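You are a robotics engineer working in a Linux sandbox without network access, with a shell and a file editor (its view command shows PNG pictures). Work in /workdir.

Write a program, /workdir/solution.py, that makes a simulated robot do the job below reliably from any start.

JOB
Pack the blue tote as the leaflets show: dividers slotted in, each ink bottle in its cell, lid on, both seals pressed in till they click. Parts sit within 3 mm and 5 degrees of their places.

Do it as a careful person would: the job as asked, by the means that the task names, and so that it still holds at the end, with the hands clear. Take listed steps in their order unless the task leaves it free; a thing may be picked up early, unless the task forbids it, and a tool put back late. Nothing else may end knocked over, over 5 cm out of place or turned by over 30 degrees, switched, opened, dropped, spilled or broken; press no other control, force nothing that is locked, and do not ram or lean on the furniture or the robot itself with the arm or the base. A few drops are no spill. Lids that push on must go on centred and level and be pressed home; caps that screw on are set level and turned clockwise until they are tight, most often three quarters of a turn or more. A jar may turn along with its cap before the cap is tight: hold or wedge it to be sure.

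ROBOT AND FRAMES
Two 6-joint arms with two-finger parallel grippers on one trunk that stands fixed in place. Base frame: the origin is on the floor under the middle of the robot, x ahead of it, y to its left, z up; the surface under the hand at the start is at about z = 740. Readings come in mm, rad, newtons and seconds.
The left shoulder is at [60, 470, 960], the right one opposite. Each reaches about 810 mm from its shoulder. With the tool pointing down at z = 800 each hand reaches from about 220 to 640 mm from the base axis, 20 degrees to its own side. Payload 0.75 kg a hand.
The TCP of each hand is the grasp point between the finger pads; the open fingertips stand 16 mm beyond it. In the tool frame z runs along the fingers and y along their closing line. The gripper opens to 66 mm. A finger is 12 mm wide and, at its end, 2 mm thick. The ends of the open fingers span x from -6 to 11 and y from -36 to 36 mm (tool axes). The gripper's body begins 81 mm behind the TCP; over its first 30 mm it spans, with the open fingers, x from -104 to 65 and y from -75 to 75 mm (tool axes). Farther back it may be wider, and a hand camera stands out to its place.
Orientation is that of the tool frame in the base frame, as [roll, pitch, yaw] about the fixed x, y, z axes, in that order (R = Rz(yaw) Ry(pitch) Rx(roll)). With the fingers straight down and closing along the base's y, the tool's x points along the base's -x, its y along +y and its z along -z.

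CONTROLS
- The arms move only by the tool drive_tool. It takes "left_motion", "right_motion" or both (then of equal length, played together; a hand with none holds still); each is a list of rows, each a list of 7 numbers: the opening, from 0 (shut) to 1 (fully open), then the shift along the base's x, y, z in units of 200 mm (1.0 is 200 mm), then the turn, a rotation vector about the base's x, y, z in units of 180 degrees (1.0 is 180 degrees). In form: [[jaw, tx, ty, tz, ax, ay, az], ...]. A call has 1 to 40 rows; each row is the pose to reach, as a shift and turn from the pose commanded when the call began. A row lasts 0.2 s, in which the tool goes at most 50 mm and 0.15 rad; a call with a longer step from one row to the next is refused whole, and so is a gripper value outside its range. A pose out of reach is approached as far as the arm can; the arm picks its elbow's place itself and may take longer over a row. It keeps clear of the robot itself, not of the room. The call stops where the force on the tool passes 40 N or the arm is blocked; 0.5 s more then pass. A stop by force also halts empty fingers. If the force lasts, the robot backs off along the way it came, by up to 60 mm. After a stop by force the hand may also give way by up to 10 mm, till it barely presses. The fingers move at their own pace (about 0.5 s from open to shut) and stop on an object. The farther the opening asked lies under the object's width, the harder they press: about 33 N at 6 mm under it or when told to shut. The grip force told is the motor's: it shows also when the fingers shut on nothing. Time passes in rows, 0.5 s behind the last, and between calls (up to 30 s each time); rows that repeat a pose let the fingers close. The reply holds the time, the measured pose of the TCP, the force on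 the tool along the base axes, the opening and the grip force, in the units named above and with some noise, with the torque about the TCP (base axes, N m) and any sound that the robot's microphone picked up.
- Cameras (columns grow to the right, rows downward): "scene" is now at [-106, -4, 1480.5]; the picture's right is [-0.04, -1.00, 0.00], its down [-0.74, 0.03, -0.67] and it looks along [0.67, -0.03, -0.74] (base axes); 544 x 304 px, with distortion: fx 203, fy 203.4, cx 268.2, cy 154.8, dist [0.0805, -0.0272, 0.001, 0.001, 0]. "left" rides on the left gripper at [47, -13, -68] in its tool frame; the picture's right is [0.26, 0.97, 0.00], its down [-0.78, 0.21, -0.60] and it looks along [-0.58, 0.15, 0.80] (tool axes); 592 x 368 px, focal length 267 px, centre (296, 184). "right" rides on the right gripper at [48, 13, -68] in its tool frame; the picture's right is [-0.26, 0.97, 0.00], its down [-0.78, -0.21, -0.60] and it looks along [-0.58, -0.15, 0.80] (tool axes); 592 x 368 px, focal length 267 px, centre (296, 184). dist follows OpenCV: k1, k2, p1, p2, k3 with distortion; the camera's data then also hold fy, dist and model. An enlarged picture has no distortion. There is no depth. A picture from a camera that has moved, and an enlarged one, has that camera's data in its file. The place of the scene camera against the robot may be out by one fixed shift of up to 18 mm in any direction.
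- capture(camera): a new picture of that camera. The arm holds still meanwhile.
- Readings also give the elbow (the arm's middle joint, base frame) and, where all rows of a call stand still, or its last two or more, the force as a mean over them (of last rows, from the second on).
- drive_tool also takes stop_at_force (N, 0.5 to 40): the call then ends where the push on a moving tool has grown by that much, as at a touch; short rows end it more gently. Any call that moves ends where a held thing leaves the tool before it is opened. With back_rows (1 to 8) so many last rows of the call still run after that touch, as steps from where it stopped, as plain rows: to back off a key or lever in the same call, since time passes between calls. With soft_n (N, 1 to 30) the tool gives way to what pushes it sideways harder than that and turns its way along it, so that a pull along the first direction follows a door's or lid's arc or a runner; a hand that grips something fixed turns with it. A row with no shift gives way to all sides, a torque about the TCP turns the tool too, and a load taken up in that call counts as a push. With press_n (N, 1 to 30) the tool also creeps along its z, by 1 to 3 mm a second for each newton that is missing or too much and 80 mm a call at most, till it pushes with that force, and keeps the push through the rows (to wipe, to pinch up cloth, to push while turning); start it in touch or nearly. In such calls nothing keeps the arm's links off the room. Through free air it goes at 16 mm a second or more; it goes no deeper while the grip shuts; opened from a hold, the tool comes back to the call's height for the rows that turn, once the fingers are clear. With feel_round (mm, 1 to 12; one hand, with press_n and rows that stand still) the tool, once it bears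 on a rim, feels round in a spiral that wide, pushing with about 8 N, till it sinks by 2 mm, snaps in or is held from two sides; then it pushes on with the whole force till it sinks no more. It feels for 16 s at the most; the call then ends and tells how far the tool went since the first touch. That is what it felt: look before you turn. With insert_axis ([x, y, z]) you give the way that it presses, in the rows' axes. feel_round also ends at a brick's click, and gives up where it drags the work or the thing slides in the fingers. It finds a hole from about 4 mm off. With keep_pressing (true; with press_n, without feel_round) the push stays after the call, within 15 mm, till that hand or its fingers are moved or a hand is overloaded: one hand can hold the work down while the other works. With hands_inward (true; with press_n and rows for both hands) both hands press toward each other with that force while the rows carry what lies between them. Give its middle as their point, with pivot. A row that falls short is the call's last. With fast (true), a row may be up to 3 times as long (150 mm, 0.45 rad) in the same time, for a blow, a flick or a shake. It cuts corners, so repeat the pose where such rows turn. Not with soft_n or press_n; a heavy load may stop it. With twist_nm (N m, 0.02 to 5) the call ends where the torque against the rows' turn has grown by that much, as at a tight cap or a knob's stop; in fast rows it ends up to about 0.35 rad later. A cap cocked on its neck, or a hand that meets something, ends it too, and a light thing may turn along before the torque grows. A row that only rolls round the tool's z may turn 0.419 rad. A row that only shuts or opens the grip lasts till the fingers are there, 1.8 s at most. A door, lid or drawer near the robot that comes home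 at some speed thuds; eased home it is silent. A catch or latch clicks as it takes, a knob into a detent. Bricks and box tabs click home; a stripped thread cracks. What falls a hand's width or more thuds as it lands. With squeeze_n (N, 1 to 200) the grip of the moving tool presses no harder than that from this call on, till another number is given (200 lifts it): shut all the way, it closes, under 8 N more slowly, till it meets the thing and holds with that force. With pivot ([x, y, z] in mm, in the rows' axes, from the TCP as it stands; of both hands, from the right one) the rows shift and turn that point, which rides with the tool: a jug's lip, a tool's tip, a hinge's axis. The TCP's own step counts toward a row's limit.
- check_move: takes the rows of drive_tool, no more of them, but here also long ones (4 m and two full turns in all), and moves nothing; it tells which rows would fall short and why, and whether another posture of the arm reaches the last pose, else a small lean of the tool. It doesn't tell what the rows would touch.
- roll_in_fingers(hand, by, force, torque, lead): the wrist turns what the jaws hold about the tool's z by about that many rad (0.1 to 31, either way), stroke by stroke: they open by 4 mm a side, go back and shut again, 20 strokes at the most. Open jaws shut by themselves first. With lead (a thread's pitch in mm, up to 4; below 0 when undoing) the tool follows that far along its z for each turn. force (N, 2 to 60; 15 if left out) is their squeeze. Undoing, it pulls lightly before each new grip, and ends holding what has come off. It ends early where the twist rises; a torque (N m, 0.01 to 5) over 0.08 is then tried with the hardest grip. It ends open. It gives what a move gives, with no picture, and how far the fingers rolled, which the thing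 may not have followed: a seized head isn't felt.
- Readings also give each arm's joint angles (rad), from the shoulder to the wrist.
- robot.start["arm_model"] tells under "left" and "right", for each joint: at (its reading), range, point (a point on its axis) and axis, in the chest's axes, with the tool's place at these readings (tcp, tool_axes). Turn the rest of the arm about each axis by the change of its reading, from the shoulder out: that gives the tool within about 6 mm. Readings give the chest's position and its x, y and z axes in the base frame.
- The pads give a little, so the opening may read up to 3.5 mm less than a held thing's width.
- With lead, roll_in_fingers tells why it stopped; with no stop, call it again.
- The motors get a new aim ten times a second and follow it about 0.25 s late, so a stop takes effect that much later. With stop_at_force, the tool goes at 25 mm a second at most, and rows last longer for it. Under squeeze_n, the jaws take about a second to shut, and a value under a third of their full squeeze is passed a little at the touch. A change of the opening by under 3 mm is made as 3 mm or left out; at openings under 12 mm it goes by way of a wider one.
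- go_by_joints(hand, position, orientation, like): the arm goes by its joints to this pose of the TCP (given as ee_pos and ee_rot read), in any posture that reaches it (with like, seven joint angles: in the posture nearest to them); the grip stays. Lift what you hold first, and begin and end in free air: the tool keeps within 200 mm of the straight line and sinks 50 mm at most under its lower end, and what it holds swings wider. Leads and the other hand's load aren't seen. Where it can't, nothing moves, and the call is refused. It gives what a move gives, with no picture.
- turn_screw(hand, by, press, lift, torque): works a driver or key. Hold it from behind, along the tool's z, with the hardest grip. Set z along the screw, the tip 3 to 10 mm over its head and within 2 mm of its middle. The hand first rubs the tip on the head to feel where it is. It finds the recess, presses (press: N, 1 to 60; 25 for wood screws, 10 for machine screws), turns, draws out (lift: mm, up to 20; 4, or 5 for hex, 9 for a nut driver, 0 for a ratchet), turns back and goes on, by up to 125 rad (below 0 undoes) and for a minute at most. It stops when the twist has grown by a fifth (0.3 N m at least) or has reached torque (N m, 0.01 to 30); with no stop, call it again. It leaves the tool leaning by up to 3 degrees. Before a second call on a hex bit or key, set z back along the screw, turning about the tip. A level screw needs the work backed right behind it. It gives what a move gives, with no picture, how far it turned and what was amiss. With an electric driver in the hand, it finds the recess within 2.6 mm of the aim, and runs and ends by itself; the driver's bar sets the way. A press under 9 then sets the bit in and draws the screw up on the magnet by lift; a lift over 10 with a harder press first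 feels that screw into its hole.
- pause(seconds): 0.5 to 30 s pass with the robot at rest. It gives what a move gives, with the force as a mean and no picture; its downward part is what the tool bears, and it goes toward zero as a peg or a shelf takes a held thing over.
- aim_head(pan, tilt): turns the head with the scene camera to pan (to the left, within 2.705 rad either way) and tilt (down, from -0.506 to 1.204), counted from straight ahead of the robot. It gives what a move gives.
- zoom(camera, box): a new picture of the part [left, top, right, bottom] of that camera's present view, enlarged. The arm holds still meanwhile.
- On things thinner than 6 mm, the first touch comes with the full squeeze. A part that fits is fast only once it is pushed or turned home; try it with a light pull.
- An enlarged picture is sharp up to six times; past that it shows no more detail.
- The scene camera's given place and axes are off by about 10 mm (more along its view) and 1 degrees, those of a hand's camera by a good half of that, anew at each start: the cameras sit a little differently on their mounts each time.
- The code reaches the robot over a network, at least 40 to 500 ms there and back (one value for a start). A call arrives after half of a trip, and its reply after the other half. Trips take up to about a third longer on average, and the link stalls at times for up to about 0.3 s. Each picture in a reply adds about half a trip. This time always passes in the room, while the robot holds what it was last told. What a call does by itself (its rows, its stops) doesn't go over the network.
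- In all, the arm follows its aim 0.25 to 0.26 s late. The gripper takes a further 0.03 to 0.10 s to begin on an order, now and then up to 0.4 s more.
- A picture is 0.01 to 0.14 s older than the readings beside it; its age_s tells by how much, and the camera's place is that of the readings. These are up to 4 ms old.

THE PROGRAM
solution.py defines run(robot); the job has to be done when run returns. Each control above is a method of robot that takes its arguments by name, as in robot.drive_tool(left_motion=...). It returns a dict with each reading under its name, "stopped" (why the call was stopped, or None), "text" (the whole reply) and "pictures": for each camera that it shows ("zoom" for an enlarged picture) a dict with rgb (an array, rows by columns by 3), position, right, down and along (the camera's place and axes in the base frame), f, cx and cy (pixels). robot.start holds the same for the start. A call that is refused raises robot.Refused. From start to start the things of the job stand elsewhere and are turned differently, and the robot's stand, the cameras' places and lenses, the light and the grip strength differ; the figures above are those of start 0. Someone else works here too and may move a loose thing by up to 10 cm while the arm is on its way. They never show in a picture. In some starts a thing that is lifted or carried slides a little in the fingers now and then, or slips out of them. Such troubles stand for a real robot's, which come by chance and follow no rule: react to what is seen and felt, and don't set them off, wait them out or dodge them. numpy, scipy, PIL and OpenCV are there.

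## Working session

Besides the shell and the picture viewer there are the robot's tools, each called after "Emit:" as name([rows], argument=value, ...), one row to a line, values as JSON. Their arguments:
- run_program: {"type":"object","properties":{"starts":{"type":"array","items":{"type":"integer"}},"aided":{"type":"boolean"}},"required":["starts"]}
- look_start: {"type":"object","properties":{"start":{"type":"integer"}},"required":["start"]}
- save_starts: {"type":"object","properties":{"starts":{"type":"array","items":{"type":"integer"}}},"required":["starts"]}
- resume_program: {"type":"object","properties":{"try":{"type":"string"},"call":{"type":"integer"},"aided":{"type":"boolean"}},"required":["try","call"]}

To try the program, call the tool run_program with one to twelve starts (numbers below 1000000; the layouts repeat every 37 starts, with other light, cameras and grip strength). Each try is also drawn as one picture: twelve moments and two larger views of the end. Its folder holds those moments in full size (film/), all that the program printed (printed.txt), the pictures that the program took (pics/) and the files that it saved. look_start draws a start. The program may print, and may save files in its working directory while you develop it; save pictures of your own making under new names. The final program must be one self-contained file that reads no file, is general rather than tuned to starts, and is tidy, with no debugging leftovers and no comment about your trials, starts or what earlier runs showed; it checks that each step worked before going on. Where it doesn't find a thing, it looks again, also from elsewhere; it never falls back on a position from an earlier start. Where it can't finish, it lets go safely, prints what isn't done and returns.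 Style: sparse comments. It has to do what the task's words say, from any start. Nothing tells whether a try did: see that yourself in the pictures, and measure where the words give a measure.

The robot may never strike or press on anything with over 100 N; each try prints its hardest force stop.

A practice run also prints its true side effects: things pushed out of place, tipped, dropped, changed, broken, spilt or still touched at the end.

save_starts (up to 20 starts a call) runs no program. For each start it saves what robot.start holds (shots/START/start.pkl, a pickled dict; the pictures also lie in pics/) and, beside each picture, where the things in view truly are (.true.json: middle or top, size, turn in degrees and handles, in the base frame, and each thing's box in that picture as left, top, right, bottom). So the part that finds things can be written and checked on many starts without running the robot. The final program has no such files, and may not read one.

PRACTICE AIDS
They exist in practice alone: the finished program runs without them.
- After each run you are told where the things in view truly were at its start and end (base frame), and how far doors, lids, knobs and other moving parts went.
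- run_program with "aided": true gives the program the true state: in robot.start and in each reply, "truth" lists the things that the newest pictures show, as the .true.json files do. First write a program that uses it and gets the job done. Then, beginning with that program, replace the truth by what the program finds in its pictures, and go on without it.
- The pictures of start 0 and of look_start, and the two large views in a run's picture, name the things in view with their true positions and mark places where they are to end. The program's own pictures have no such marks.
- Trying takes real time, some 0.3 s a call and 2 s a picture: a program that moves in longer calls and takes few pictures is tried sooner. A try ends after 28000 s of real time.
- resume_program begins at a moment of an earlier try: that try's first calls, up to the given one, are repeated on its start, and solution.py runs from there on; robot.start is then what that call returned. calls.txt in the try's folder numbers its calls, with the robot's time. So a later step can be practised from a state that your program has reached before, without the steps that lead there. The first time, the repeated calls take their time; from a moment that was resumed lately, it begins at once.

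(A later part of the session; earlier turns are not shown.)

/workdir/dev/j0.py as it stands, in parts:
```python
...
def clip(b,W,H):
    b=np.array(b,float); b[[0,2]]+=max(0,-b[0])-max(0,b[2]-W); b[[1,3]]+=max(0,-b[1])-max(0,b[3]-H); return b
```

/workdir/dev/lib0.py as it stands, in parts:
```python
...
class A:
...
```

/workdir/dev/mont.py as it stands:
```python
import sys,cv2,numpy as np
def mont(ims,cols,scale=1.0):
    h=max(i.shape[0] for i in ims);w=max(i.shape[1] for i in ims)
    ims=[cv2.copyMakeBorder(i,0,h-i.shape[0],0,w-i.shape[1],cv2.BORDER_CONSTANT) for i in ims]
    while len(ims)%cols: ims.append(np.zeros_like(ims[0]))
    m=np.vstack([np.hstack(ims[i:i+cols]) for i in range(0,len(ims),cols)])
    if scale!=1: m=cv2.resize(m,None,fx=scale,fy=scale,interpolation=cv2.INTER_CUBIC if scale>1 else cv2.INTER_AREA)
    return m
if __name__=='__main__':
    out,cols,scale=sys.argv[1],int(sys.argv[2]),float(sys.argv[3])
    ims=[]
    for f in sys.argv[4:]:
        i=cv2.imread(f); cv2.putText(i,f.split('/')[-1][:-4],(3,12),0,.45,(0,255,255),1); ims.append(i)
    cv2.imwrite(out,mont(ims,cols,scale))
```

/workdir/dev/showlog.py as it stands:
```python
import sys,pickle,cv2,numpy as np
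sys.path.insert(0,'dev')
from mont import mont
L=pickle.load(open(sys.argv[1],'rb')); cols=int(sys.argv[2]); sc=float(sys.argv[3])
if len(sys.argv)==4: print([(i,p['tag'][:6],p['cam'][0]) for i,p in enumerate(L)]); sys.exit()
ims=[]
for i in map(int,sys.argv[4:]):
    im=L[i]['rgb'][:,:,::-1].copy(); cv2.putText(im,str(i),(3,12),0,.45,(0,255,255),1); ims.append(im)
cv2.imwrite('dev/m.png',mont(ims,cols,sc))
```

View /workdir/dev/m.png

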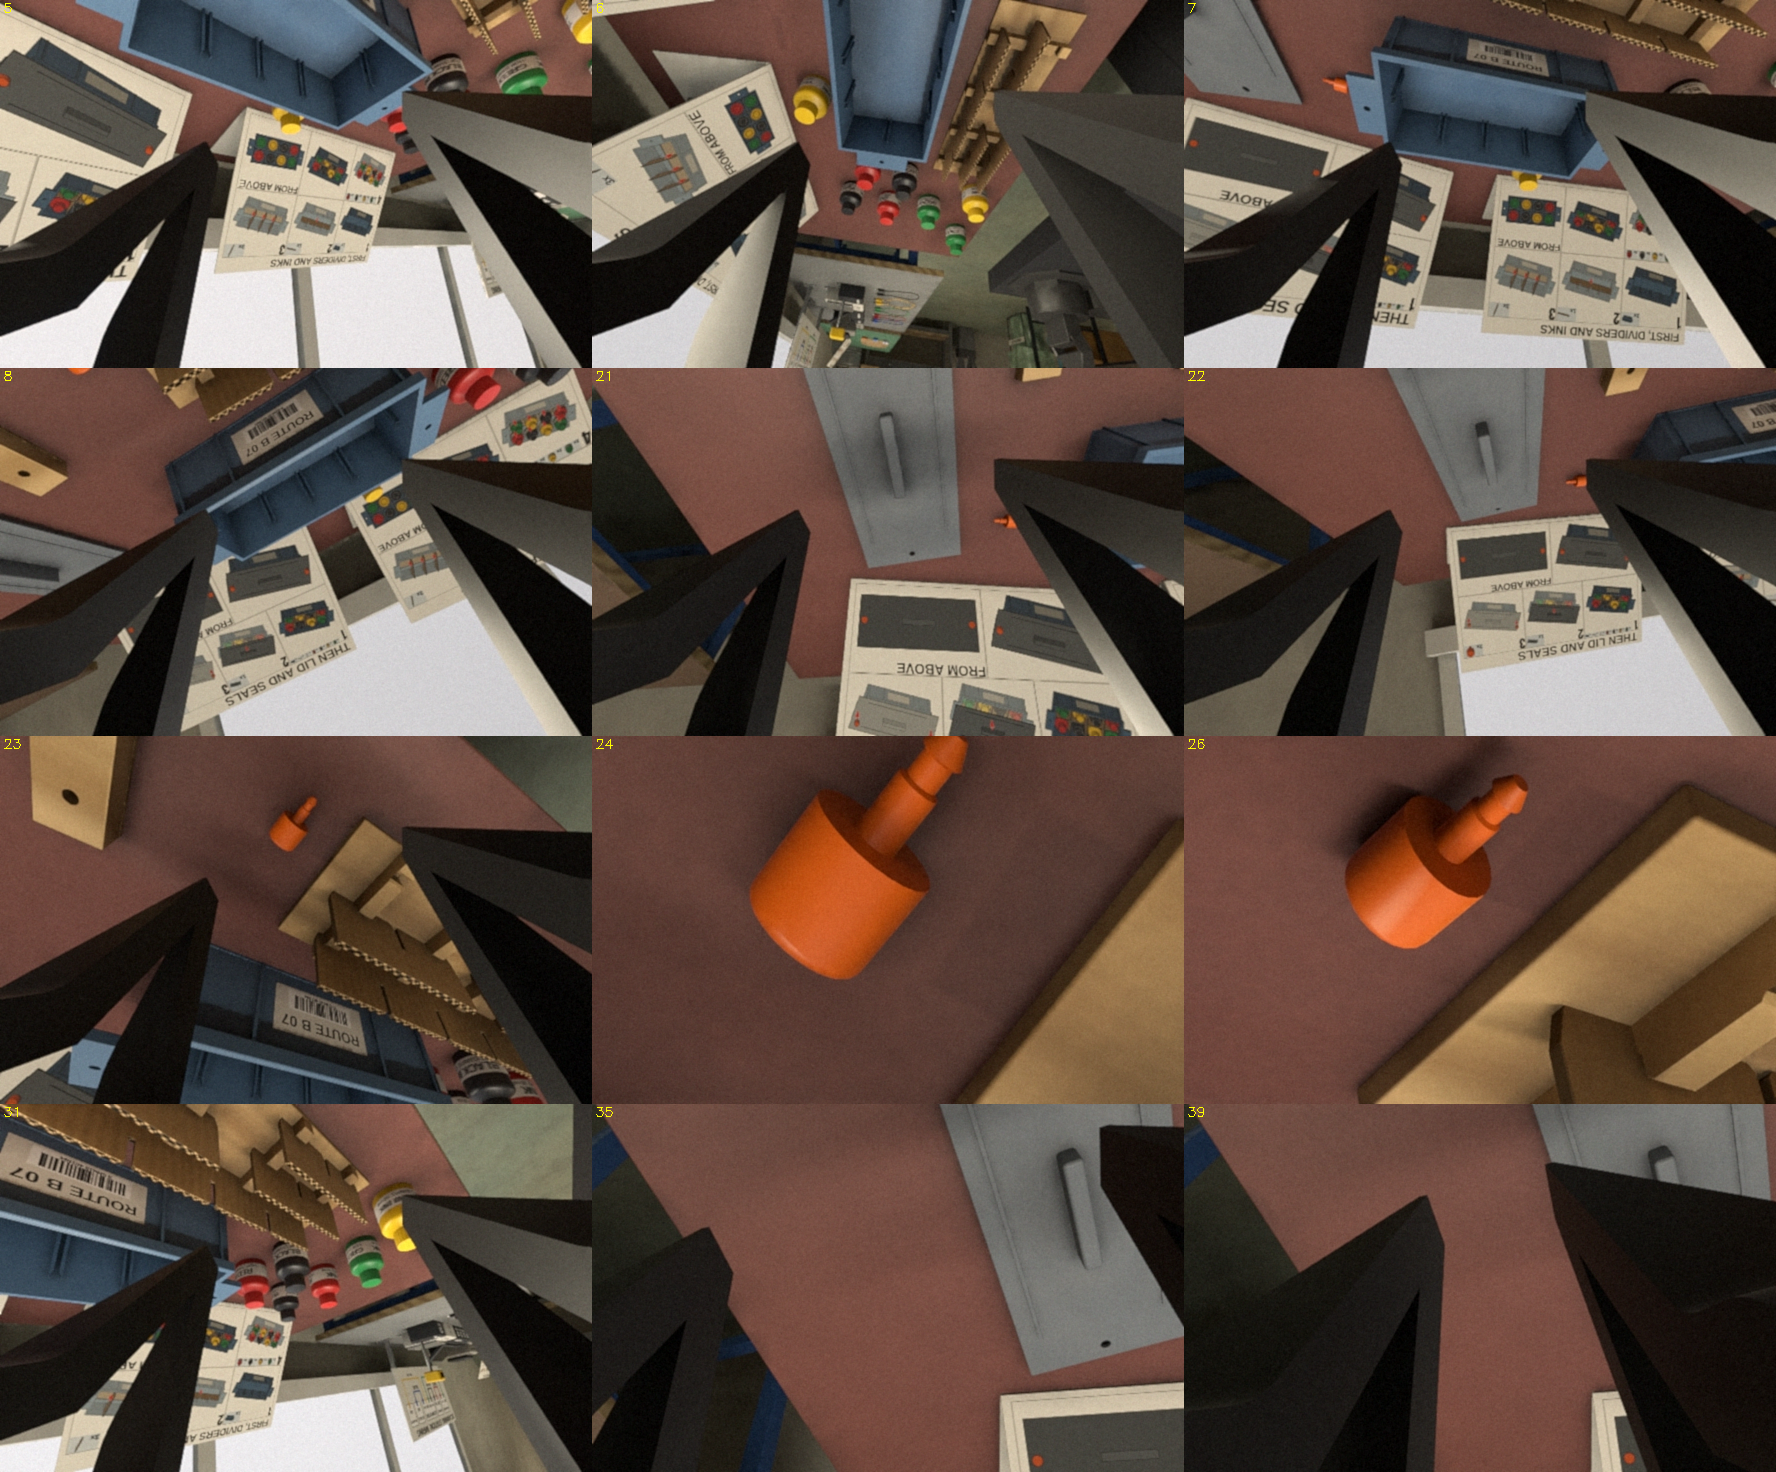

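```bash
cd /workdir
cat > dev/t.py <<'E'
import json,numpy as np
np.set_printoptions(precision=1,suppress=True)
def un(n,off,pts,z):
    c=json.load(open(f'runs/005_start1/pics/{n}_zoom.json'));o=[]
    for u,v in pts:
        u=(u-off[0])/1.7;v=(v-off[1])/1.7
        d=np.array(c['along'])+np.array(c['right'])*(u-c['cx'])/c['f']+np.array(c['down'])*(v-c['cy'])/c['f']
        o.append((c['position']+d*(z-c['position'][2])/d[2])[:2])
    return np.array(o)
a=un('005',(0,522),[(199,657),(711,650),(184,855),(749,846),(207,662),(702,655),(195,846),(735,838),(137,698),(129,812),(774,688),(797,802),(164,751),(756,743)],826); print(a[:4].mean(0)); print((a-a[:4].mean(0)).T)
a=un('007',(0,1044),[(323,1136),(499,1127),(681,1490),(463,1505),(417,1144),(564,1476),(361,1176),(468,1441),(497,1168),(626,1430)],752); print(a[:4].mean(0));print((a-a[:4].mean(0)).T)
print((un('007',(0,1044),[(460,1227),(477,1226),(523,1323),(505,1326)],774)-a[:4].mean(0)).T)
a=un('007',(0,1044),[(268,1350),(319,1349),(349,1474),(290,1476),(300,1377),(316,1443)],762); print(a[:4].mean(0));print((a-a[:4].mean(0)).T)
a=un('006',(925,522),[(1038,721),(1738,739),(1748,938),(995,924)],748); print(a.mean(0));print((a-a.mean(0)).T)
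print((un('006',(925,522),[(1452,880),(1482,881),(1456,818),(1485,819),(1639,884),(1670,885),(1452,895),(1452,907),(1072,883),(1102,884),(1259,888),(1290,889)],762)-a.mean(0)).T)
print((un('006',(925,522),[(1071,672),(1691,688),(1020,743),(1331,750),(1416,752),(1727,761),(1003,819),(1324,828)],800)-a.mean(0)).T)
E
python3 dev/t.py; grep -h -o '{"name": "seal holder[^}]*}' shots/*/pics/*.true.json runs/*/pics/*.json | head -3; python3 - <<'E'
import pickle
L=pickle.load(open('/workdir/runs/008_start1/log.pkl','rb'))
print({t['name']:(t['centre'],t['size'],t['yaw']) for p in L for t in p['truth']})
E
```

```text
[550.4 -40.1]
[[  70.    70.8  -70.9  -69.9   66.    66.9  -65.2  -64.6   39.   -42.1
    40.7  -41.2   -0.2    0.3]
 [ 136.4 -135.6  135.5 -136.2  131.9 -130.4  130.5 -130.1  166.7  164.1
  -164.8 -163.9  150.  -149.6]]
[ 473.9 -395.1]
[[ 160.2  167.9 -159.9 -168.1  150.  -148.6  116.2 -121.6  122.9 -115.1]
 [  79.7  -61.4  -79.    60.7    8.2   -8.9   59.7   44.5  -46.5  -60.4]]
[[ 43.4  44.1 -43.5 -45.8]
 [ 10.6  -1.9  -7.9   4.9]]
[ 371.4 -247.5]
[[ 48.5  48.7 -48.2 -49.   26.  -25.2]
 [ 15.9 -18.5 -17.3  19.8  -1.2  -1.3]]
[389.6  43.7]
[[  57.7   42.6  -56.1  -44.2]
 [ 149.2 -153.7 -148.9  153.3]]
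[[ -35.7  -36.4   -5.8   -6.5  -38.9  -39.6  -42.7  -48.3  -34.4  -35.1
   -38.1  -38.8]
 [ -30.7  -42.7  -32.4  -44.2 -105.6 -117.9  -30.7  -30.7  121.4  109.3
    46.4   34. ]]
[[  43.2   30.4    7.3    1.7    0.1   -6.5  -29.2  -35.6]
 [ 125.  -129.1  141.1   16.7  -17.2 -140.6  142.8   18. ]]
{'blue tote': ([540.0, -50.0, 783.0], [324.0, 140.0, 86.0], -90.0), 'long divider': ([420.0, 31.0, 774.0], [250.0, 4.0, 52.0], -93.0), 'short divider': ([352.0, 113.0, 774.0], [122.0, 4.0, 52.0], -93.0), 'red ink bottle': ([570.0, 184.0, 776.0], [52.0, 52.0, 73.0], -83.0), 'black ink bottle': ([608.0, 293.0, 776.0], [52.0, 52.0, 73.0], 151.0), 'yellow ink bottle': ([338.0, 240.0, 776.0], [52.0, 52.0, 73.0], -126.0), 'green ink bottle': ([332.0, 411.0, 776.0], [52.0, 52.0, 73.0], 168.0), 'grey tote lid': ([467.0, -401.0, 757.0], [324.0, 140.0, 34.0], 3.0), 'orange seal': ([575.0, -263.0, 749.0], [18.0, 18.0, 32.0], 80.0)}
```

```bash
mkdir -p /workdir/src; cd /workdir; cat > src/a_base.py <<'E'
"""Packs the blue tote: dividers, ink bottles, lid and seals.

Poses are 4x4 matrices in the base frame (mm). Every part is located by fitting its known
shape to the edges in a picture; the same fits calibrate the arms and the cameras.
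"""
import itertools

import cv2
import numpy as np
from scipy.spatial.transform import Rotation

TABLE = 740.0
HANDS = ("left", "right")
SIDE = {"left": -1, "right": 1}
X, Y, Z = np.eye(3)
DEG = np.pi / 180


class Trouble(Exception):
    """A step did not work."""


# ---------------------------------------------------------------- geometry

def rx(a):
    c, s = np.cos(a), np.sin(a)
    return np.array([[1, 0, 0], [0, c, -s], [0, s, c]])


def ry(a):
    c, s = np.cos(a), np.sin(a)
    return np.array([[c, 0, s], [0, 1, 0], [-s, 0, c]])


def rz(a):
    c, s = np.cos(a), np.sin(a)
    return np.array([[c, -s, 0], [s, c, 0], [0, 0, 1]])


def turn(v):
    return cv2.Rodrigues(np.array(v, float))[0]


def rotvec(R):
    v = 0.5 * np.array([R[2, 1] - R[1, 2], R[0, 2] - R[2, 0], R[1, 0] - R[0, 1]])
    s, c = np.linalg.norm(v), (np.trace(R) - 1) / 2
    if c < -0.9:
        return Rotation.from_matrix(R).as_rotvec()
    return v * (np.arctan2(s, c) / s if s > 1e-12 else 1)


def pose(p=(0, 0, 0), R=None):
    T = np.eye(4)
    T[:3, 3] = p
    if R is not None:
        T[:3, :3] = R
    return T


def flat(x, y, yaw, z=TABLE):
    return pose((x, y, z), rz(yaw))


def inv(T):
    return pose(-T[:3, :3].T @ T[:3, 3], T[:3, :3].T)


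def apply(T, P):
    return np.asarray(P, float) @ T[:3, :3].T + T[:3, 3]


def nudge(v):
    return pose(v[:3], turn(v[3:]))


def gap(A, B):
    """The shift and turn, in A's axes, that lead from A to B."""
    D = inv(A) @ B
    return np.r_[D[:3, 3], rotvec(D[:3, :3])]


def shifted(T, d):
    return pose(d) @ T


def yaw_of(T):
    return np.arctan2(T[1, 0], T[0, 0])


def wrap(a, period=2 * np.pi):
    return (a + period / 2) % period - period / 2


def unit(v):
    v = np.asarray(v, float)
    return v / (np.linalg.norm(v, axis=-1, keepdims=True) + 1e-12)


def norm(v):
    return float(np.linalg.norm(v))


# ---------------------------------------------------------------- arm kinematics

SHOULDER = {"left": np.array([60.0, 470, 960]), "right": np.array([60.0, -470, 960])}
UPPER, FORE, HAND = np.hypot(60, 300), 300.0, 199.8
CRANK = np.arctan2(60, 300)
TOOL_AXES = np.array([[0, 0, 1.0], [0, 1, 0], [-1, 0, 0]])
DOWN = np.diag([-1.0, 1, -1])
LOW = np.array([-2.0, -1.2, 0.2, -2.2, 0.3, -2.95])
HIGH = np.array([2.0, 1.15, 2.7, 2.2, 2.12, 2.95])


def links(hand, q):
    """Elbow, wrist and tool pose at the joint angles q."""
    side = SIDE[hand]
    base = rz(side * q[0])
    elbow = SHOULDER[hand] + base @ ry(q[1]) @ [60.0, 0, 300]
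    fore = base @ ry(q[1] + q[2] - np.pi / 2)
    wrist = elbow + FORE * fore[:, 0]
    R = fore @ rx(side * q[3]) @ ry(q[4]) @ rx(side * q[5])
    return elbow, wrist, pose(wrist + HAND * R[:, 0], R @ TOOL_AXES)


def forward(hand, q):
    return links(hand, q)[2]


def inverse(hand, T):
    """Joint angles for the tool pose T, or None out of reach."""
    side = SIDE[hand]
    d = T[:3, 3] - HAND * T[:3, 2] - SHOULDER[hand]
    span = norm(d)
    if not 120 < span < UPPER + FORE - 1:
        return None
    azimuth, rise = np.arctan2(d[1], d[0]), np.arctan2(d[2], np.hypot(d[0], d[1]))
    q1 = np.pi / 2 - CRANK - rise - np.arccos((UPPER ** 2 + span ** 2 - FORE ** 2) / (2 * UPPER * span))
    q2 = np.pi / 2 - q1 - rise + np.arccos((FORE ** 2 + span ** 2 - UPPER ** 2) / (2 * FORE * span))
    M = (rz(azimuth) @ ry(q1 + q2 - np.pi / 2)).T @ T[:3, :3] @ TOOL_AXES.T
    return np.array([side * azimuth, q1, q2, side * np.arctan2(M[1, 0], -M[2, 0]),
                     np.arccos(np.clip(M[0, 0], -1, 1)), side * np.arctan2(M[0, 1], M[0, 2])])


def loads(hand, q, extra=0.0):
    """Gravity's torque on each joint, in units of that on a level, stretched shoulder."""
    elbow, wrist, T = links(hand, q)
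    side, shoulder = SIDE[hand], SHOULDER[hand]
    base = rz(side * q[0])
    fore = base @ ry(q[1] + q[2] - np.pi / 2)
    grip = T[:3, 3] - 110 * T[:3, 2] - 10 * T[:3, 0]
    masses = [(0.7, 0.3 * shoulder + 0.7 * elbow, 1), (0.75, (elbow + wrist) / 2, 2),
              (0.8, grip, 5), (extra, T[:3, 3], 5)]
    joints = [(shoulder, side * Z), (shoulder, base[:, 1]), (elbow, base[:, 1]), (wrist, side * fore[:, 0]),
              (wrist, (fore @ rx(side * q[3]))[:, 1]), (wrist, side * T[:3, 2])]
    return np.array([sum(m * (a[1] * (p[0] - o[0]) - a[0] * (p[1] - o[1])) for m, p, last in masses if j <= last)
                     for j, (o, a) in enumerate(joints)]) / 1000


E
cat > dev/edge0.py <<'E'
import sys,pickle; sys.path.insert(0,'/workdir/src')
from a_base import *
np.set_printoptions(precision=2,suppress=True,linewidth=170)
def campose(p):
    R=np.c_[p['right'],p['down'],p['along']]; u,_,v=np.linalg.svd(R); return pose(p['position'],u@v)
def prj(p,Pc): return np.c_[p['cx']+p['f']*Pc[:,0]/Pc[:,2],p['cy']+p['f']*Pc[:,1]/Pc[:,2]]
def toolpose(p,h): r=p['read']; return pose(r[h+'_ee_pos'],Rotation.from_euler('xyz',r[h+'_ee_rot']).as_matrix())
def qof(p,h): return np.delete(np.array(p['read'][h+'_joint angles']),2)
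def cands(F,uv,n,L,K=4,signed=True):
    s=np.arange(-L-1,L+1.01,0.5); t=np.c_[-n[:,1],n[:,0]]; prof=0
    for o in(-1.5,0,1.5):
        G=(uv[:,None]+s[None,:,None]*n[:,None]+o*t[:,None]-0.5).astype(np.float32)
        prof=prof+cv2.remap(F,G[...,0],G[...,1],cv2.INTER_LINEAR,borderMode=cv2.BORDER_REPLICATE)/3
    g=prof[:,2:]-prof[:,:-2]
    if g.ndim==3: g=np.linalg.norm(g,axis=2)
    s=s[1:-1]; a,b,c=g[:,:-2],g[:,1:-1],g[:,2:]
    pk=np.where((b>=a)&(b>c)&(b>0),b,0); off=np.clip(0.25*(a-c)/np.minimum(a-2*b+c,-1e-9),-.25,.25)
    i=np.argsort(-pk,1)[:,:K]; r=np.arange(len(uv))[:,None]
    return (s[1:-1][None]+off)[r,i],pk[r,i]
def sample(segs,ns):
    P=[];T=[];N=[];I=[]
    for k,((a,b,n),m) in enumerate(zip(segs,ns)):
        a=np.array(a,float);b=np.array(b,float);t=(np.arange(m)+.5)/m
        P.append(a+t[:,None]*(b-a));T+=[unit(b-a)]*m;N+=[n]*m;I+=[k]*m
    return np.vstack(P),np.array(T),np.array(N,float),np.array(I)
def meas(p,F,Tco,P,T,N,L,mask=None):
    Pc=apply(Tco,P); ok=Pc[:,2]>20; Pc[~ok,2]=20; uv=prj(p,Pc); t=unit(prj(p,apply(Tco,P+.1*T))-uv); n=np.c_[-t[:,1],t[:,0]]
    n*=np.sign(((prj(p,apply(Tco,P+.1*N))-uv)*n).sum(1)+1e-9)[:,None]
    h,w=F.shape[:2]; ok&=(uv[:,0]>2)&(uv[:,0]<w-2)&(uv[:,1]>2)&(uv[:,1]<h-2)
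    if mask is not None: ok&=mask[np.clip(uv[:,1].astype(int),0,h-1),np.clip(uv[:,0].astype(int),0,w-1)]==0
    J=np.array([((prj(p,apply(Tco@nudge(np.eye(6)[k]*1e-4),P))-uv)*n).sum(1)/1e-4 for k in range(6)]).T
    s,g=cands(F,uv,n,L); return uv,n,J,s,g,ok
def fit(p,F,Tco,P,T,N,C0,mask=None,g0=6):
    rng=np.random.default_rng(0); T0=Tco; C=C0
    for L,sig,ns in((45,5,4000),(25,3,3000),(10,1.5,0),(5,.8,0),(3,.5,0)):
        uv,n,J,s,g,ok=meas(p,F,Tco,P,T,N,L,mask); a=g*g/(g*g+g0*g0)*ok[:,None]
        d0=gap(Tco,T0); D=[np.zeros(6)]
        if ns:
            S=rng.multivariate_normal(np.zeros(6),C*(1 if L>40 else .3),ns); sub=np.flatnonzero(ok)[::3]
            e=(S@J[sub].T).astype(np.float32); sc=(a[sub].astype(np.float32)*np.exp(-(s[sub].astype(np.float32)-e[...,None])**2/(2*sig*sig))).max(2).sum(1); D+=list(S[np.argsort(-sc)[:12]])
        best=None
        for d in D:
            for it in range(10):
                sg=sig*max(.45,.85**it) if ns else sig
                r=s-(J@d)[:,None]; w=a*np.exp(-r*r/(2*sg*sg)); sc=w.max(1).sum(); w=w/(w.sum(1,keepdims=True)+.15)
                H=(J.T*w.sum(1))@J/sg**2*.3+np.linalg.inv(C0); d=np.linalg.solve(H,J.T@(w*s).sum(1)/sg**2*.3+np.linalg.solve(C0,d0))
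            if best is None or sc>best[0]: best=(sc,d,w)
        Tco=Tco@nudge(best[1])
    w=best[2]; k=w.argmax(1); good=w.max(1)>.4
    return Tco,uv+n*s[np.arange(len(s)),k][:,None],n,good,ok
def camcov(Tco,st,sr):
    J=np.array([gap(Tco,nudge(np.eye(6)[k]*1e-4)@Tco)/1e-4 for k in range(6)]).T
    return J@np.diag([st**2]*3+[sr**2]*3)@J.T
FM=np.zeros((368,592),np.uint8); cv2.fillPoly(FM,[np.array([(0,240),(205,135),(228,165),(190,368),(0,368)]),np.array([(592,90),(395,85),(395,125),(560,368),(592,368)])],1)
E
cat > dev/fit_tote.py <<'E'
from edge0 import *
from scipy.optimize import least_squares
def model(g):
    a,b,ia,ib,ta,tb=g[:6]; S=[]
    for s in(1,-1):
        S+=[((-a,s*b,86),(a,s*b,86),(0,-s,0)),((-ia,s*ib,86),(ia,s*ib,86),(0,s,0)),((s*ia,-ib,86),(s*ia,ib,86),(s,0,0)),((s*ta,-tb,86),(s*ta,tb,86),(-s,0,0))]
        for t in(1,-1): S+=[((s*a,t*(tb+2),86),(s*a,t*b,86),(-s,0,0)),((s*(a+2),t*tb,86),(s*ta,t*tb,86),(0,-t,0))]
    return S
g=np.array([135,70,130,65,162,40.]); ns=[max(3,int(norm(np.subtract(a,b))/5)) for a,b,_ in model(g)]
out=[]
for st in(1,3,6):
    L=pickle.load(open(f'/workdir/runs/008_start{st}/log.pkl','rb')); t=[t for p in L for t in p['truth'] if t['name']=='blue tote'][0]; To=flat(*t['centre'][:2],t['yaw']*DEG)
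    for i,p in enumerate(L):
        if p['tag']!='tote': continue
        im=cv2.GaussianBlur(p['rgb'].astype(np.float32),(0,0),.6); F=(2*im[...,2]-im[...,0])
        Tco=inv(campose(p))@To; P,T,N,I=sample(model(g),ns)
        T2,m,n,good,ok=fit(p,F,Tco,P,T,N,camcov(Tco,8,2.5*DEG),FM if p['cam']=='right' else FM[:,::-1])
        r=((m-prj(p,apply(T2,P)))*n).sum(1)[good]
        d=gap(campose(p),To@inv(T2)); 
        if st==1: print(st,i,p['cam'][0],ok.sum(),good.sum(),'%.2f'%r.std(),d[:3],d[3:]/DEG)
        if good.sum()>.6*ok.sum() and good.sum()>60: out.append(dict(st=st,i=i,p={k:v for k,v in p.items() if k!='rgb'},T=T2,m=m,n=n,good=good,To=To))
print(len(out))
def res(x):
    gg=x[:6]; P=sample(model(gg),ns)[0]
    return np.concatenate([((o['m']-prj(o['p'],apply(o['T']@nudge(x[6+6*k:12+6*k]),P)))*o['n']).sum(1)[o['good']] for k,o in enumerate(out)]+[[100*(gg[4]-162)]])
x=np.r_[g,np.zeros(6*len(out))]
import scipy.sparse as sp
Sp=sp.lil_matrix((len(res(x)),len(x)));Sp[:,:6]=1;r0=0
for k,o in enumerate(out): Sp[r0:r0+o['good'].sum(),6+6*k:12+6*k]=1;r0+=o['good'].sum()
s=least_squares(res,x,jac_sparsity=Sp,x_scale='jac',loss='soft_l1',f_scale=.3,max_nfev=30); print(s.x[:6],res(s.x).std())
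for k,o in enumerate(out): o['T']=o['T']@nudge(s.x[6+6*k:12+6*k])
pickle.dump(out,open('/workdir/dev/tote_fits.pkl','wb'))
E
cd dev; time python3 fit_tote.py
```

```text
1 5 r 229 191 0.19 [ 1.24  5.34 -0.1 ] [-2.17 -1.69  2.83]
1 6 r 230 224 0.19 [ 2.62 11.35  5.17] [-0.07 -3.51  2.3 ]
1 7 r 259 213 0.29 [-2.81  0.85 -0.78] [-2.79 -0.6   3.51]
1 8 r 254 197 0.27 [11.89 -4.13 -6.69] [-1.82 -1.72  3.5 ]
1 9 r 233 182 0.24 [ 4.39  4.68 -4.88] [-1.06 -1.54  3.78]
1 10 r 172 147 0.21 [-8.43 -3.66  1.61] [-3.12  0.11  2.62]
1 11 r 188 155 0.27 [ 1.23  1.81 -1.8 ] [-1.8  -1.04  3.57]
1 12 r 155 143 0.32 [-12.45   2.53   3.72] [-1.41  1.59  3.4 ]
1 13 r 183 151 0.46 [ 6.26 10.05  0.56] [-1.61 -1.67  2.85]
1 14 r 212 174 0.22 [ 4.23  2.77 -7.81] [-0.39 -1.2   3.52]
1 15 r 263 198 0.25 [2.01 1.87 0.18] [-2.14 -1.87  3.1 ]
1 16 r 223 207 0.17 [-3.05  2.16 -2.05] [-1.1  -0.82  4.14]
1 17 r 201 164 0.23 [ 3.69  4.   -0.3 ] [-2.19 -1.99  3.31]
1 18 r 285 177 0.33 [-1.87 -0.92  1.62] [-2.25 -1.64  2.25]
1 19 r 273 262 0.19 [4.93 3.21 0.35] [ 0.07 -2.84  1.93]
1 20 r 224 183 0.29 [4.21 9.96 6.64] [-0.46 -3.48  2.06]
1 42 l 190 126 0.41 [10.02 -0.39 13.53] [ 0.57 -0.56 -2.36]
1 43 l 291 240 0.36 [3.64 0.35 9.93] [-0.74 -1.36 -1.95]
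1 44 l 219 211 0.20 [ 5.63 -1.18  8.59] [-1.57 -0.04 -1.37]
1 45 l 275 228 0.22 [  1.9  -10.28   7.26] [-1.87  0.01 -1.63]
1 46 l 216 163 0.20 [ 5.94 -0.79  7.66] [ 0.58 -1.67 -1.98]
1 47 l 241 198 0.29 [ 5.59 -2.36  7.76] [-0.96  0.08 -1.99]
1 48 l 268 225 0.29 [7.91 0.17 9.29] [ 1.02 -1.39 -2.38]
1 49 l 226 172 0.30 [-2.15 -3.79 17.75] [ 1.39 -0.21 -1.62]
1 50 l 229 201 0.26 [ 5.42 -1.61  7.38] [-0.65 -0.47 -2.15]
1 51 l 336 294 0.26 [ 5.15 -3.57  8.29] [-1.39  1.07 -0.84]
1 52 l 284 249 0.24 [-1.14  0.82  7.31] [-0.88 -0.36 -1.65]
1 53 l 313 270 0.34 [ 5.13 -9.79  6.94] [ 0.19  0.03 -2.37]
1 54 l 300 276 0.21 [2.85 2.82 7.66] [ 0.89  0.18 -2.4 ]
1 55 l 221 167 0.29 [-0.1   3.92 11.34] [ 1.7   1.65 -1.41]
1 56 l 297 241 0.35 [ 8.05  4.04 10.86] [ 2.5   0.77 -0.64]
1 57 l 220 198 0.21 [-2.62  4.18  9.35] [ 1.9   1.45 -1.47]
95
[134.25  70.09 128.38  64.04 162.    40.22] 0.3128789856710386
real	0m9.940s
user	0m18.845s
sys	0m0.296s
```

```bash
cd /workdir/dev; sed -i 's/^g=np.array(\[135,70,130,65,162,40.\])/g=np.array([134,70,128,64,162,40.])/; s/        if st==1: print/        if 0: print/' fit_tote.py; python3 fit_tote.py; cat > fit_arm.py <<'E'
from edge0 import *
from scipy.optimize import least_squares
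out=pickle.load(open('tote_fits.pkl','rb'))
exec(open('fit_tote.py').read().split('g=np.array')[0])
gg=np.array([134.25,70.09,128.38,64.04,162.,40.22]); ns=[max(3,int(norm(np.subtract(a,b))/5)) for a,b,_ in model([134,70,128,64,162,40.])]; P=sample(model(gg),ns)[0]
for st in(1,3,6):
  JL=pickle.load(open(f'/workdir/runs/008_start{st}/jl.pkl','rb'))
  for h in HANDS:
    O=[o for o in out if o['st']==st and o['p']['cam']==h]
    for o in O:
        p=o['p']; T=toolpose(p,h); o['q']=qof(p,h); o['M']=inv(T)@campose(p); o['l']=loads(h,o['q'])
        j=[j for j in JL if j[0]==h and np.allclose(j[3],o['q'])][0]; o['dir']=np.tanh((j[2]-j[1])/.03); o['dev']=j[2]-j[3]
    M=O[0]['M']; 
    sig=np.r_[[.04]*6,[4]*3,[.01]*3,[5,5,5,.005,.005],[.02]*5,[.005]*6]
    def cam(x,o):
        q=o['q']+x[:6]+np.r_[0,x[17:22]]*o['l']+x[22:28]*o['dir']
        B=pose(SHOULDER[h])@nudge(np.r_[x[12:17],0])@pose(-SHOULDER[h])
        return B@forward(h,q)@M@nudge(x[6:12])
    def res(x,m):
        x=x*m
        return np.concatenate([((o['m']-prj(o['p'],apply(inv(cam(x,o))@o['To'],P)))*o['n']).sum(1)[o['good']][::3]*.5 for o in O]+[x/sig])
    for name,m in(('off',np.r_[np.ones(17),np.zeros(11)]),('+flex',np.r_[np.ones(22),np.zeros(6)]),('+lash',np.ones(28))):
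        s=least_squares(res,np.zeros(28),x_scale=sig,args=(m,),loss='soft_l1'); x=s.x*m
        E=np.array([gap(o['T'],inv(cam(x,o))@o['To']) for o in O])
        print(st,h,name,len(O),'px %.2f'%(2*s.fun[:-28].std()),'mm',E[:,:3].std(0),'deg',E[:,3:].std(0)/DEG)
    print('   off',x[:6]/DEG,'mount',x[6:9],x[9:12]/DEG,'base',x[12:15],x[15:17]/DEG,'\n   flex',x[17:22]/DEG,'lash',x[22:]/DEG)
    D=[j for j in JL if j[0]==h]; s=''
    for k in range(6):
        d=[j for j in D if abs(j[2][k]-j[1][k])>.05]; A=np.array([[loads(h,j[3])[k],-np.sign(j[2][k]-j[1][k]),-np.sign(j[2][k]-j[1][k])*abs(loads(h,j[3])[k])] for j in d]); y=np.array([j[3][k]-j[2][k] for j in d])*1000
        c=np.linalg.solve(A.T@A+np.eye(3)*1e-5,A.T@y); s+=' %s sd%.1f'%(c.round(0),(y-A@c).std())
    print('   play',s)
print(M, O[0]['l'])
E
python3 fit_arm.py
```

```text
96
[133.65  69.9  127.66  63.78 162.    40.13] 0.2660732228144739
1 left off 16 px 0.95 mm [1.07 0.92 0.58] deg [0.23 0.22 0.11]
1 left +flex 16 px 0.91 mm [0.98 0.92 0.58] deg [0.2  0.21 0.1 ]
1 left +lash 16 px 0.72 mm [0.75 0.78 0.51] deg [0.28 0.2  0.11]
   off [-0.2  -0.32  1.48  1.97  0.28  0.17] mount [ 2.95 -4.01  9.22] [ 0.1  -0.23 -0.24] base [ 6.3   1.58 -1.64] [-0.46 -0.24] 
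   flex [ 0.44 -2.7  -0.76 -2.34  0.19] lash [-0.03  0.04  0.1   0.05  0.12  0.02]
   play  [0. 4. 0.] sd2.9 [26. 11.  6.] sd3.6 [ 27. -20.  81.] sd7.3 [173.   5.  13.] sd6.0 [50.  4. -6.] sd4.6 [ 575.   10. -147.] sd4.5
1 right off 16 px 0.98 mm [1.45 1.02 0.55] deg [0.2  0.25 0.19]
1 right +flex 16 px 0.98 mm [1.47 1.01 0.56] deg [0.19 0.24 0.19]
1 right +lash 16 px 0.70 mm [0.9  0.71 0.49] deg [0.22 0.22 0.16]
   off [ 0.49  0.05  0.17 -1.13 -1.73  4.3 ] mount [-0.11  2.93  3.48] [-0.67 -0.12  0.08] base [-5.27 -2.63 -0.08] [0.24 0.03] 
   flex [-0.16 -0.06  0.14  0.21  0.06] lash [-0.04  0.02  0.04  0.14  0.02  0.11]
   play  [0. 3. 0.] sd5.0 [29. 11.  2.] sd5.9 [ 13.  37. -80.] sd8.7 [123.   5.  32.] sd6.2 [193.   2.  73.] sd5.4 [174.   8. -19.] sd9.4
3 left off 16 px 0.66 mm [0.83 0.75 0.56] deg [0.24 0.24 0.19]
3 left +flex 16 px 0.65 mm [0.84 0.75 0.58] deg [0.23 0.24 0.19]
3 left +lash 16 px 0.49 mm [0.69 0.67 0.48] deg [0.2  0.25 0.15]
   off [ 0.26  0.07 -0.6  -0.24 -0.47 -0.1 ] mount [-0.91  3.47 12.57] [-0.25 -0.48 -0.28] base [-3.    2.27  0.89] [ 0.02 -0.17] 
   flex [ 0.27  0.57  0.08 -0.31  0.07] lash [-0.03  0.01  0.07  0.09  0.04  0.06]
   play  [0. 3. 0.] sd2.6 [30.  8. 11.] sd4.1 [  21.  126. -320.] sd7.4 [250.   5. -39.] sd2.9 [ 53.  -1. 368.] sd5.6 [ 429.    9. -244.] sd3.3
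3 right off 16 px 0.72 mm [0.65 0.85 0.45] deg [0.25 0.15 0.12]
3 right +flex 16 px 0.67 mm [0.64 0.86 0.54] deg [0.21 0.14 0.12]
3 right +lash 16 px 0.56 mm [0.55 0.81 0.58] deg [0.23 0.14 0.12]
   off [-0.21 -0.04  0.13  1.32  0.08  0.59] mount [2.91 0.92 8.84] [0.72 0.38 0.25] base [ 3.47 -3.21  2.4 ] [ 0.13 -0.26] 
   flex [ 0.32  0.96 -1.35 -1.04 -0.01] lash [-0.04  0.09  0.12  0.04  0.03  0.12]
   play  [0. 3. 0.] sd3.7 [30. 14. -1.] sd3.7 [18.  9. 11.] sd6.2 [138.   6.  39.] sd5.1 [142.   4.  53.] sd5.9 [326.   7.  43.] sd5.4
6 left off 16 px 0.81 mm [1.2  0.92 0.83] deg [0.21 0.15 0.12]
6 left +flex 16 px 0.78 mm [1.15 0.92 0.86] deg [0.18 0.14 0.1 ]
6 left +lash 16 px 0.57 mm [0.62 0.63 0.91] deg [0.16 0.11 0.11]
   off [ 0.58  0.45 -0.18 -1.05  1.7  -2.94] mount [ 0.   -1.3  -5.71] [0.66 0.15 0.28] base [3.33 3.71 0.61] [-0.04 -0.04] 
   flex [-0.32 -0.82 -0.73 -0.22  0.05] lash [-0.04  0.03  0.09  0.12  0.1   0.09]
   play  [0. 2. 0.] sd3.2 [31.  7. 11.] sd3.2 [  21.   48. -102.] sd5.6 [190.   7. -21.] sd3.7 [132.   3.  62.] sd4.0 [-263.    8. -551.] sd4.7
6 right off 16 px 0.90 mm [1.07 0.81 0.92] deg [0.31 0.32 0.12]
6 right +flex 16 px 0.89 mm [1.09 0.82 0.91] deg [0.31 0.29 0.13]
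6 right +lash 16 px 0.69 mm [0.8  0.81 0.77] deg [0.33 0.31 0.19]
   off [-0.91 -0.18  0.25  1.85 -1.1   3.58] mount [ 2.16 -3.38  9.79] [0.07 0.33 0.4 ] base [-5.62  3.53  1.74] [-0.06 -0.03] 
   flex [ 0.19 -0.26 -0.31 -0.45 -0.01] lash [0.03 0.06 0.11 0.17 0.05 0.15]
   play  [0. 3. 0.] sd2.4 [29. 11.  5.] sd3.5 [27.  4. 22.] sd6.2 [-295.    2.  538.] sd3.8 [91.  4. 53.] sd4.5 [-358.    5.  809.] sd5.8
[[ -0.25  -0.77  -0.58  47.82]
 [  0.97  -0.2   -0.15  11.38]
 [ -0.    -0.6    0.8  -67.51]
 [  0.     0.     0.     1.  ]] [ 0.    0.65  0.38 -0.01  0.04 -0.  ]
```

```bash
cd /workdir/dev; cat > t.py <<'E'
import pickle,cv2,numpy as np
from mont import mont
L=pickle.load(open('../runs/008_start3/log.pkl','rb'))
ims=[]
for i,p in enumerate(L):
    if p['tag']=='fingz' and p['cam']=='right' or (p['tag']=='fing' and p['cam']=='right' and p['read']['right_gripper_width']<45 and p['read']['right_gripper_width']>10):
        print(i,p['f'],p['cx'],p['cy'],p['read']['right_gripper_width'])
        im=(255*(p['rgb'][:,:,::-1]/255.)**.55).astype(np.uint8).copy()
        for x in range(0,592,50): cv2.line(im,(x,0),(x,6),(0,255,255))
        for y in range(0,368,50): cv2.line(im,(0,y),(6,y),(0,255,255))
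        ims.append(im)
cv2.imwrite('m.png',mont(ims,3,1))
E
python3 t.py
```

```text
35 533.4 296.0 208.0 66.0
36 266.7 296.0 184.0 40.0
37 533.4 296.0 208.0 40.0
38 266.7 296.0 184.0 20.0
39 533.4 296.0 208.0 20.0
41 533.4 296.0 208.0 0.0
```

View /workdir/dev/m.png

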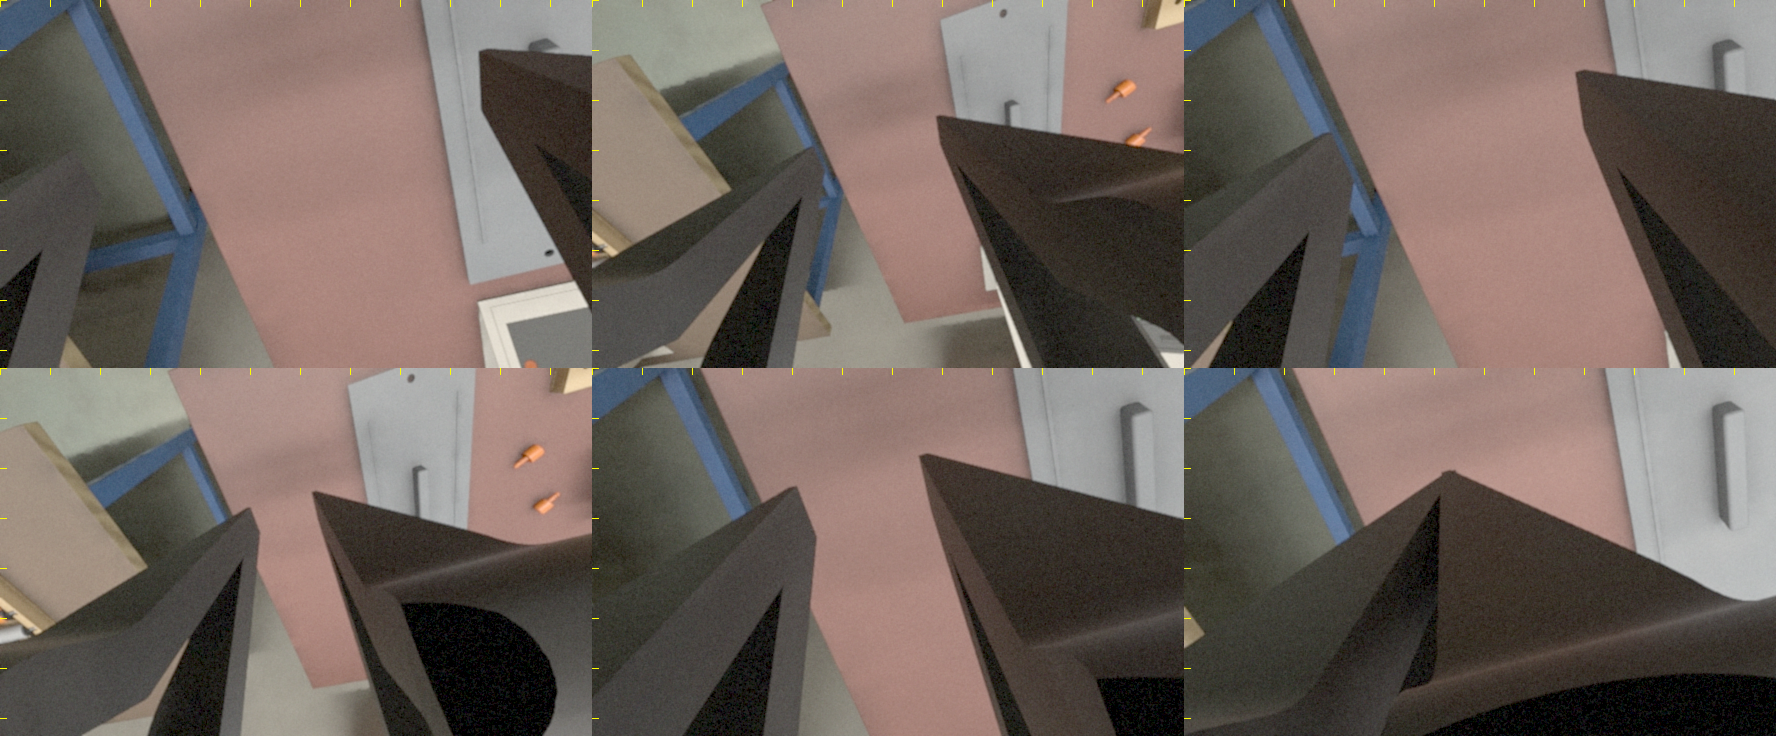

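```bash
cd /workdir/dev; cat >> fit_arm.py <<'E'
E
python3 - <<'E'
s=open('fit_arm.py').read()
s=s.replace("for st in(1,3,6):\n  JL","MM={}\nfor st in(1,3,6):\n  JL").replace("o['q']=qof(p,h); o['M']=inv(T)@campose(p);","M0=inv(toolpose(S0[h],h))@campose(S0[h]); o['q']=inverse(h,campose(p)@inv(M0)); o['M']=M0;").replace("np.allclose(j[3],o['q'])","np.allclose(j[3],qof(p,h))")
s=s.replace("  for h in HANDS:\n    O=","  S0={p['cam']:p for p in pickle.load(open(f'/workdir/runs/008_start{st}/log.pkl','rb')) if p['tag']=='fing'}\n  for h in HANDS:\n    O=")
s=s[:s.index("    D=[j for j in JL")]+"    MM[st,h]=(M,M@nudge(x[6:12]))\npickle.dump(MM,open('mounts.pkl','wb'))\n"
s=s.replace("gg=np.array([134.25,70.09,128.38,64.04,162.,40.22])","gg=np.array([134,70,128,64,162.,40])")
open('fit_arm.py','w').write(s)
E
python3 fit_arm.py | grep -v ' +flex'; cat > t.py <<'E'
from edge0 import *
M=pickle.load(open('mounts.pkl','rb'))[3,'right'][1]
def ray(u,v): return M[:3,3],M[:3,:3]@[(u-296)/533.4,(v-208)/533.4,1]
def tri(obs):
    A=0;b=0
    for (u,v),dy in obs:
        o,d=ray(u,v); o=o-[0,dy,0]; d=unit(d); Q=np.eye(3)-np.outer(d,d); A=A+Q; b=b+Q@o
    return np.linalg.solve(A,b)
print('R V2',tri([((481,50),33),((392,72),20),((327,88),10)]),'V3',tri([((483,110),33),((400,128),20),((338,138),10)]))
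print('L V2',tri([((148,134),-20),((205,119),-10),((75,152),-33)]),'V3',tri([((168,184),-20),((224,169),-10),((100,203),-33)]))
def onz(u,v,y): o,d=ray(u,v); return o+d*(y-o[1])/d[1]
print(onz(145,368,-20),onz(203,368,-10),onz(592,300,33),onz(490,335,20))
E
python3 t.py
```

```text
1 left off 16 px 0.29 mm [0.3  0.33 0.33] deg [0.12 0.09 0.06]
1 left +lash 16 px 0.28 mm [0.33 0.34 0.32] deg [0.12 0.09 0.06]
   off [-0.67 -0.4   0.08  2.12  0.09 -0.56] mount [ 3.01 -4.35 12.46] [ 0.21 -0.26 -0.19] base [ 0.85  1.26 -0.93] [-0.13  0.21] 
   flex [ 0.11 -0.02 -0.07  0.07 -0.01] lash [ 0.   -0.01 -0.   -0.01  0.    0.01]
1 right off 16 px 0.30 mm [0.26 0.3  0.25] deg [0.13 0.11 0.1 ]
1 right +lash 16 px 0.29 mm [0.26 0.3  0.24] deg [0.13 0.1  0.1 ]
   off [ 0.47 -0.15  0.19 -1.   -1.6   4.21] mount [-2.93  3.13  3.79] [-0.91  0.07  0.29] base [-5.23  0.17  1.49] [-0.14  0.04] 
   flex [ 0.03  0.04 -0.23  0.12  0.03] lash [-0.    0.    0.01 -0.01  0.01 -0.02]
3 left off 16 px 0.34 mm [0.43 0.51 0.44] deg [0.19 0.22 0.14]
3 left +lash 16 px 0.30 mm [0.38 0.47 0.45] deg [0.19 0.21 0.14]
   off [-0.08 -0.06 -0.73 -0.28 -0.23 -0.46] mount [ 1.24  3.28 11.44] [-0.33 -0.42 -0.26] base [-5.78 -2.65 -2.17] [0.15 0.03] 
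   flex [ 0.01  0.36  0.41  0.03 -0.  ] lash [ 0.02  0.   -0.01  0.   -0.   -0.  ]
3 right off 16 px 0.34 mm [0.29 0.48 0.24] deg [0.2  0.13 0.08]
3 right +lash 16 px 0.33 mm [0.3  0.46 0.26] deg [0.19 0.12 0.07]
   off [-0.33 -0.25  0.32  1.4   0.34  0.39] mount [2.58 0.18 7.64] [0.42 0.25 0.16] base [3.37 0.21 1.32] [-0.28 -0.15] 
   flex [ 0.19 -0.11  0.13  0.07 -0.  ] lash [ 0.   -0.02 -0.02 -0.01 -0.01 -0.05]
6 left off 16 px 0.31 mm [0.39 0.52 0.51] deg [0.15 0.11 0.08]
6 left +lash 16 px 0.29 mm [0.32 0.54 0.52] deg [0.15 0.11 0.08]
   off [ 0.58  0.2  -0.33 -1.06  1.86 -3.02] mount [ 0.2  -0.23 -7.19] [0.43 0.15 0.27] base [ 4.63  1.01 -1.37] [0.15 0.  ] 
   flex [-0.12 -0.43  0.05  0.07  0.03] lash [-0.01 -0.    0.01  0.    0.01  0.01]
6 right off 16 px 0.29 mm [0.23 0.4  0.3 ] deg [0.26 0.16 0.13]
6 right +lash 16 px 0.29 mm [0.23 0.39 0.3 ] deg [0.26 0.16 0.12]
   off [-0.8   0.1   0.22  1.77 -1.27  3.48] mount [ 1.22 -2.61 11.52] [-0.15  0.46  0.54] base [-6.58  2.58  1.14] [-0.05 -0.12] 
   flex [-0.06 -0.32 -0.27  0.1   0.02] lash [-0.01 -0.   -0.   -0.01  0.   -0.03]
R V2 [ 9.09 -1.31 14.53] V3 [-0.42 -1.53 14.68]
L V2 [ 8.42 -1.36 15.8 ] V3 [-0.73 -1.19 14.18]
[ -6.3  -20.   -19.54] [ -2.1  -10.   -24.61] [ -7.52  33.   -20.28] [ -0.57  20.   -27.99]
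```

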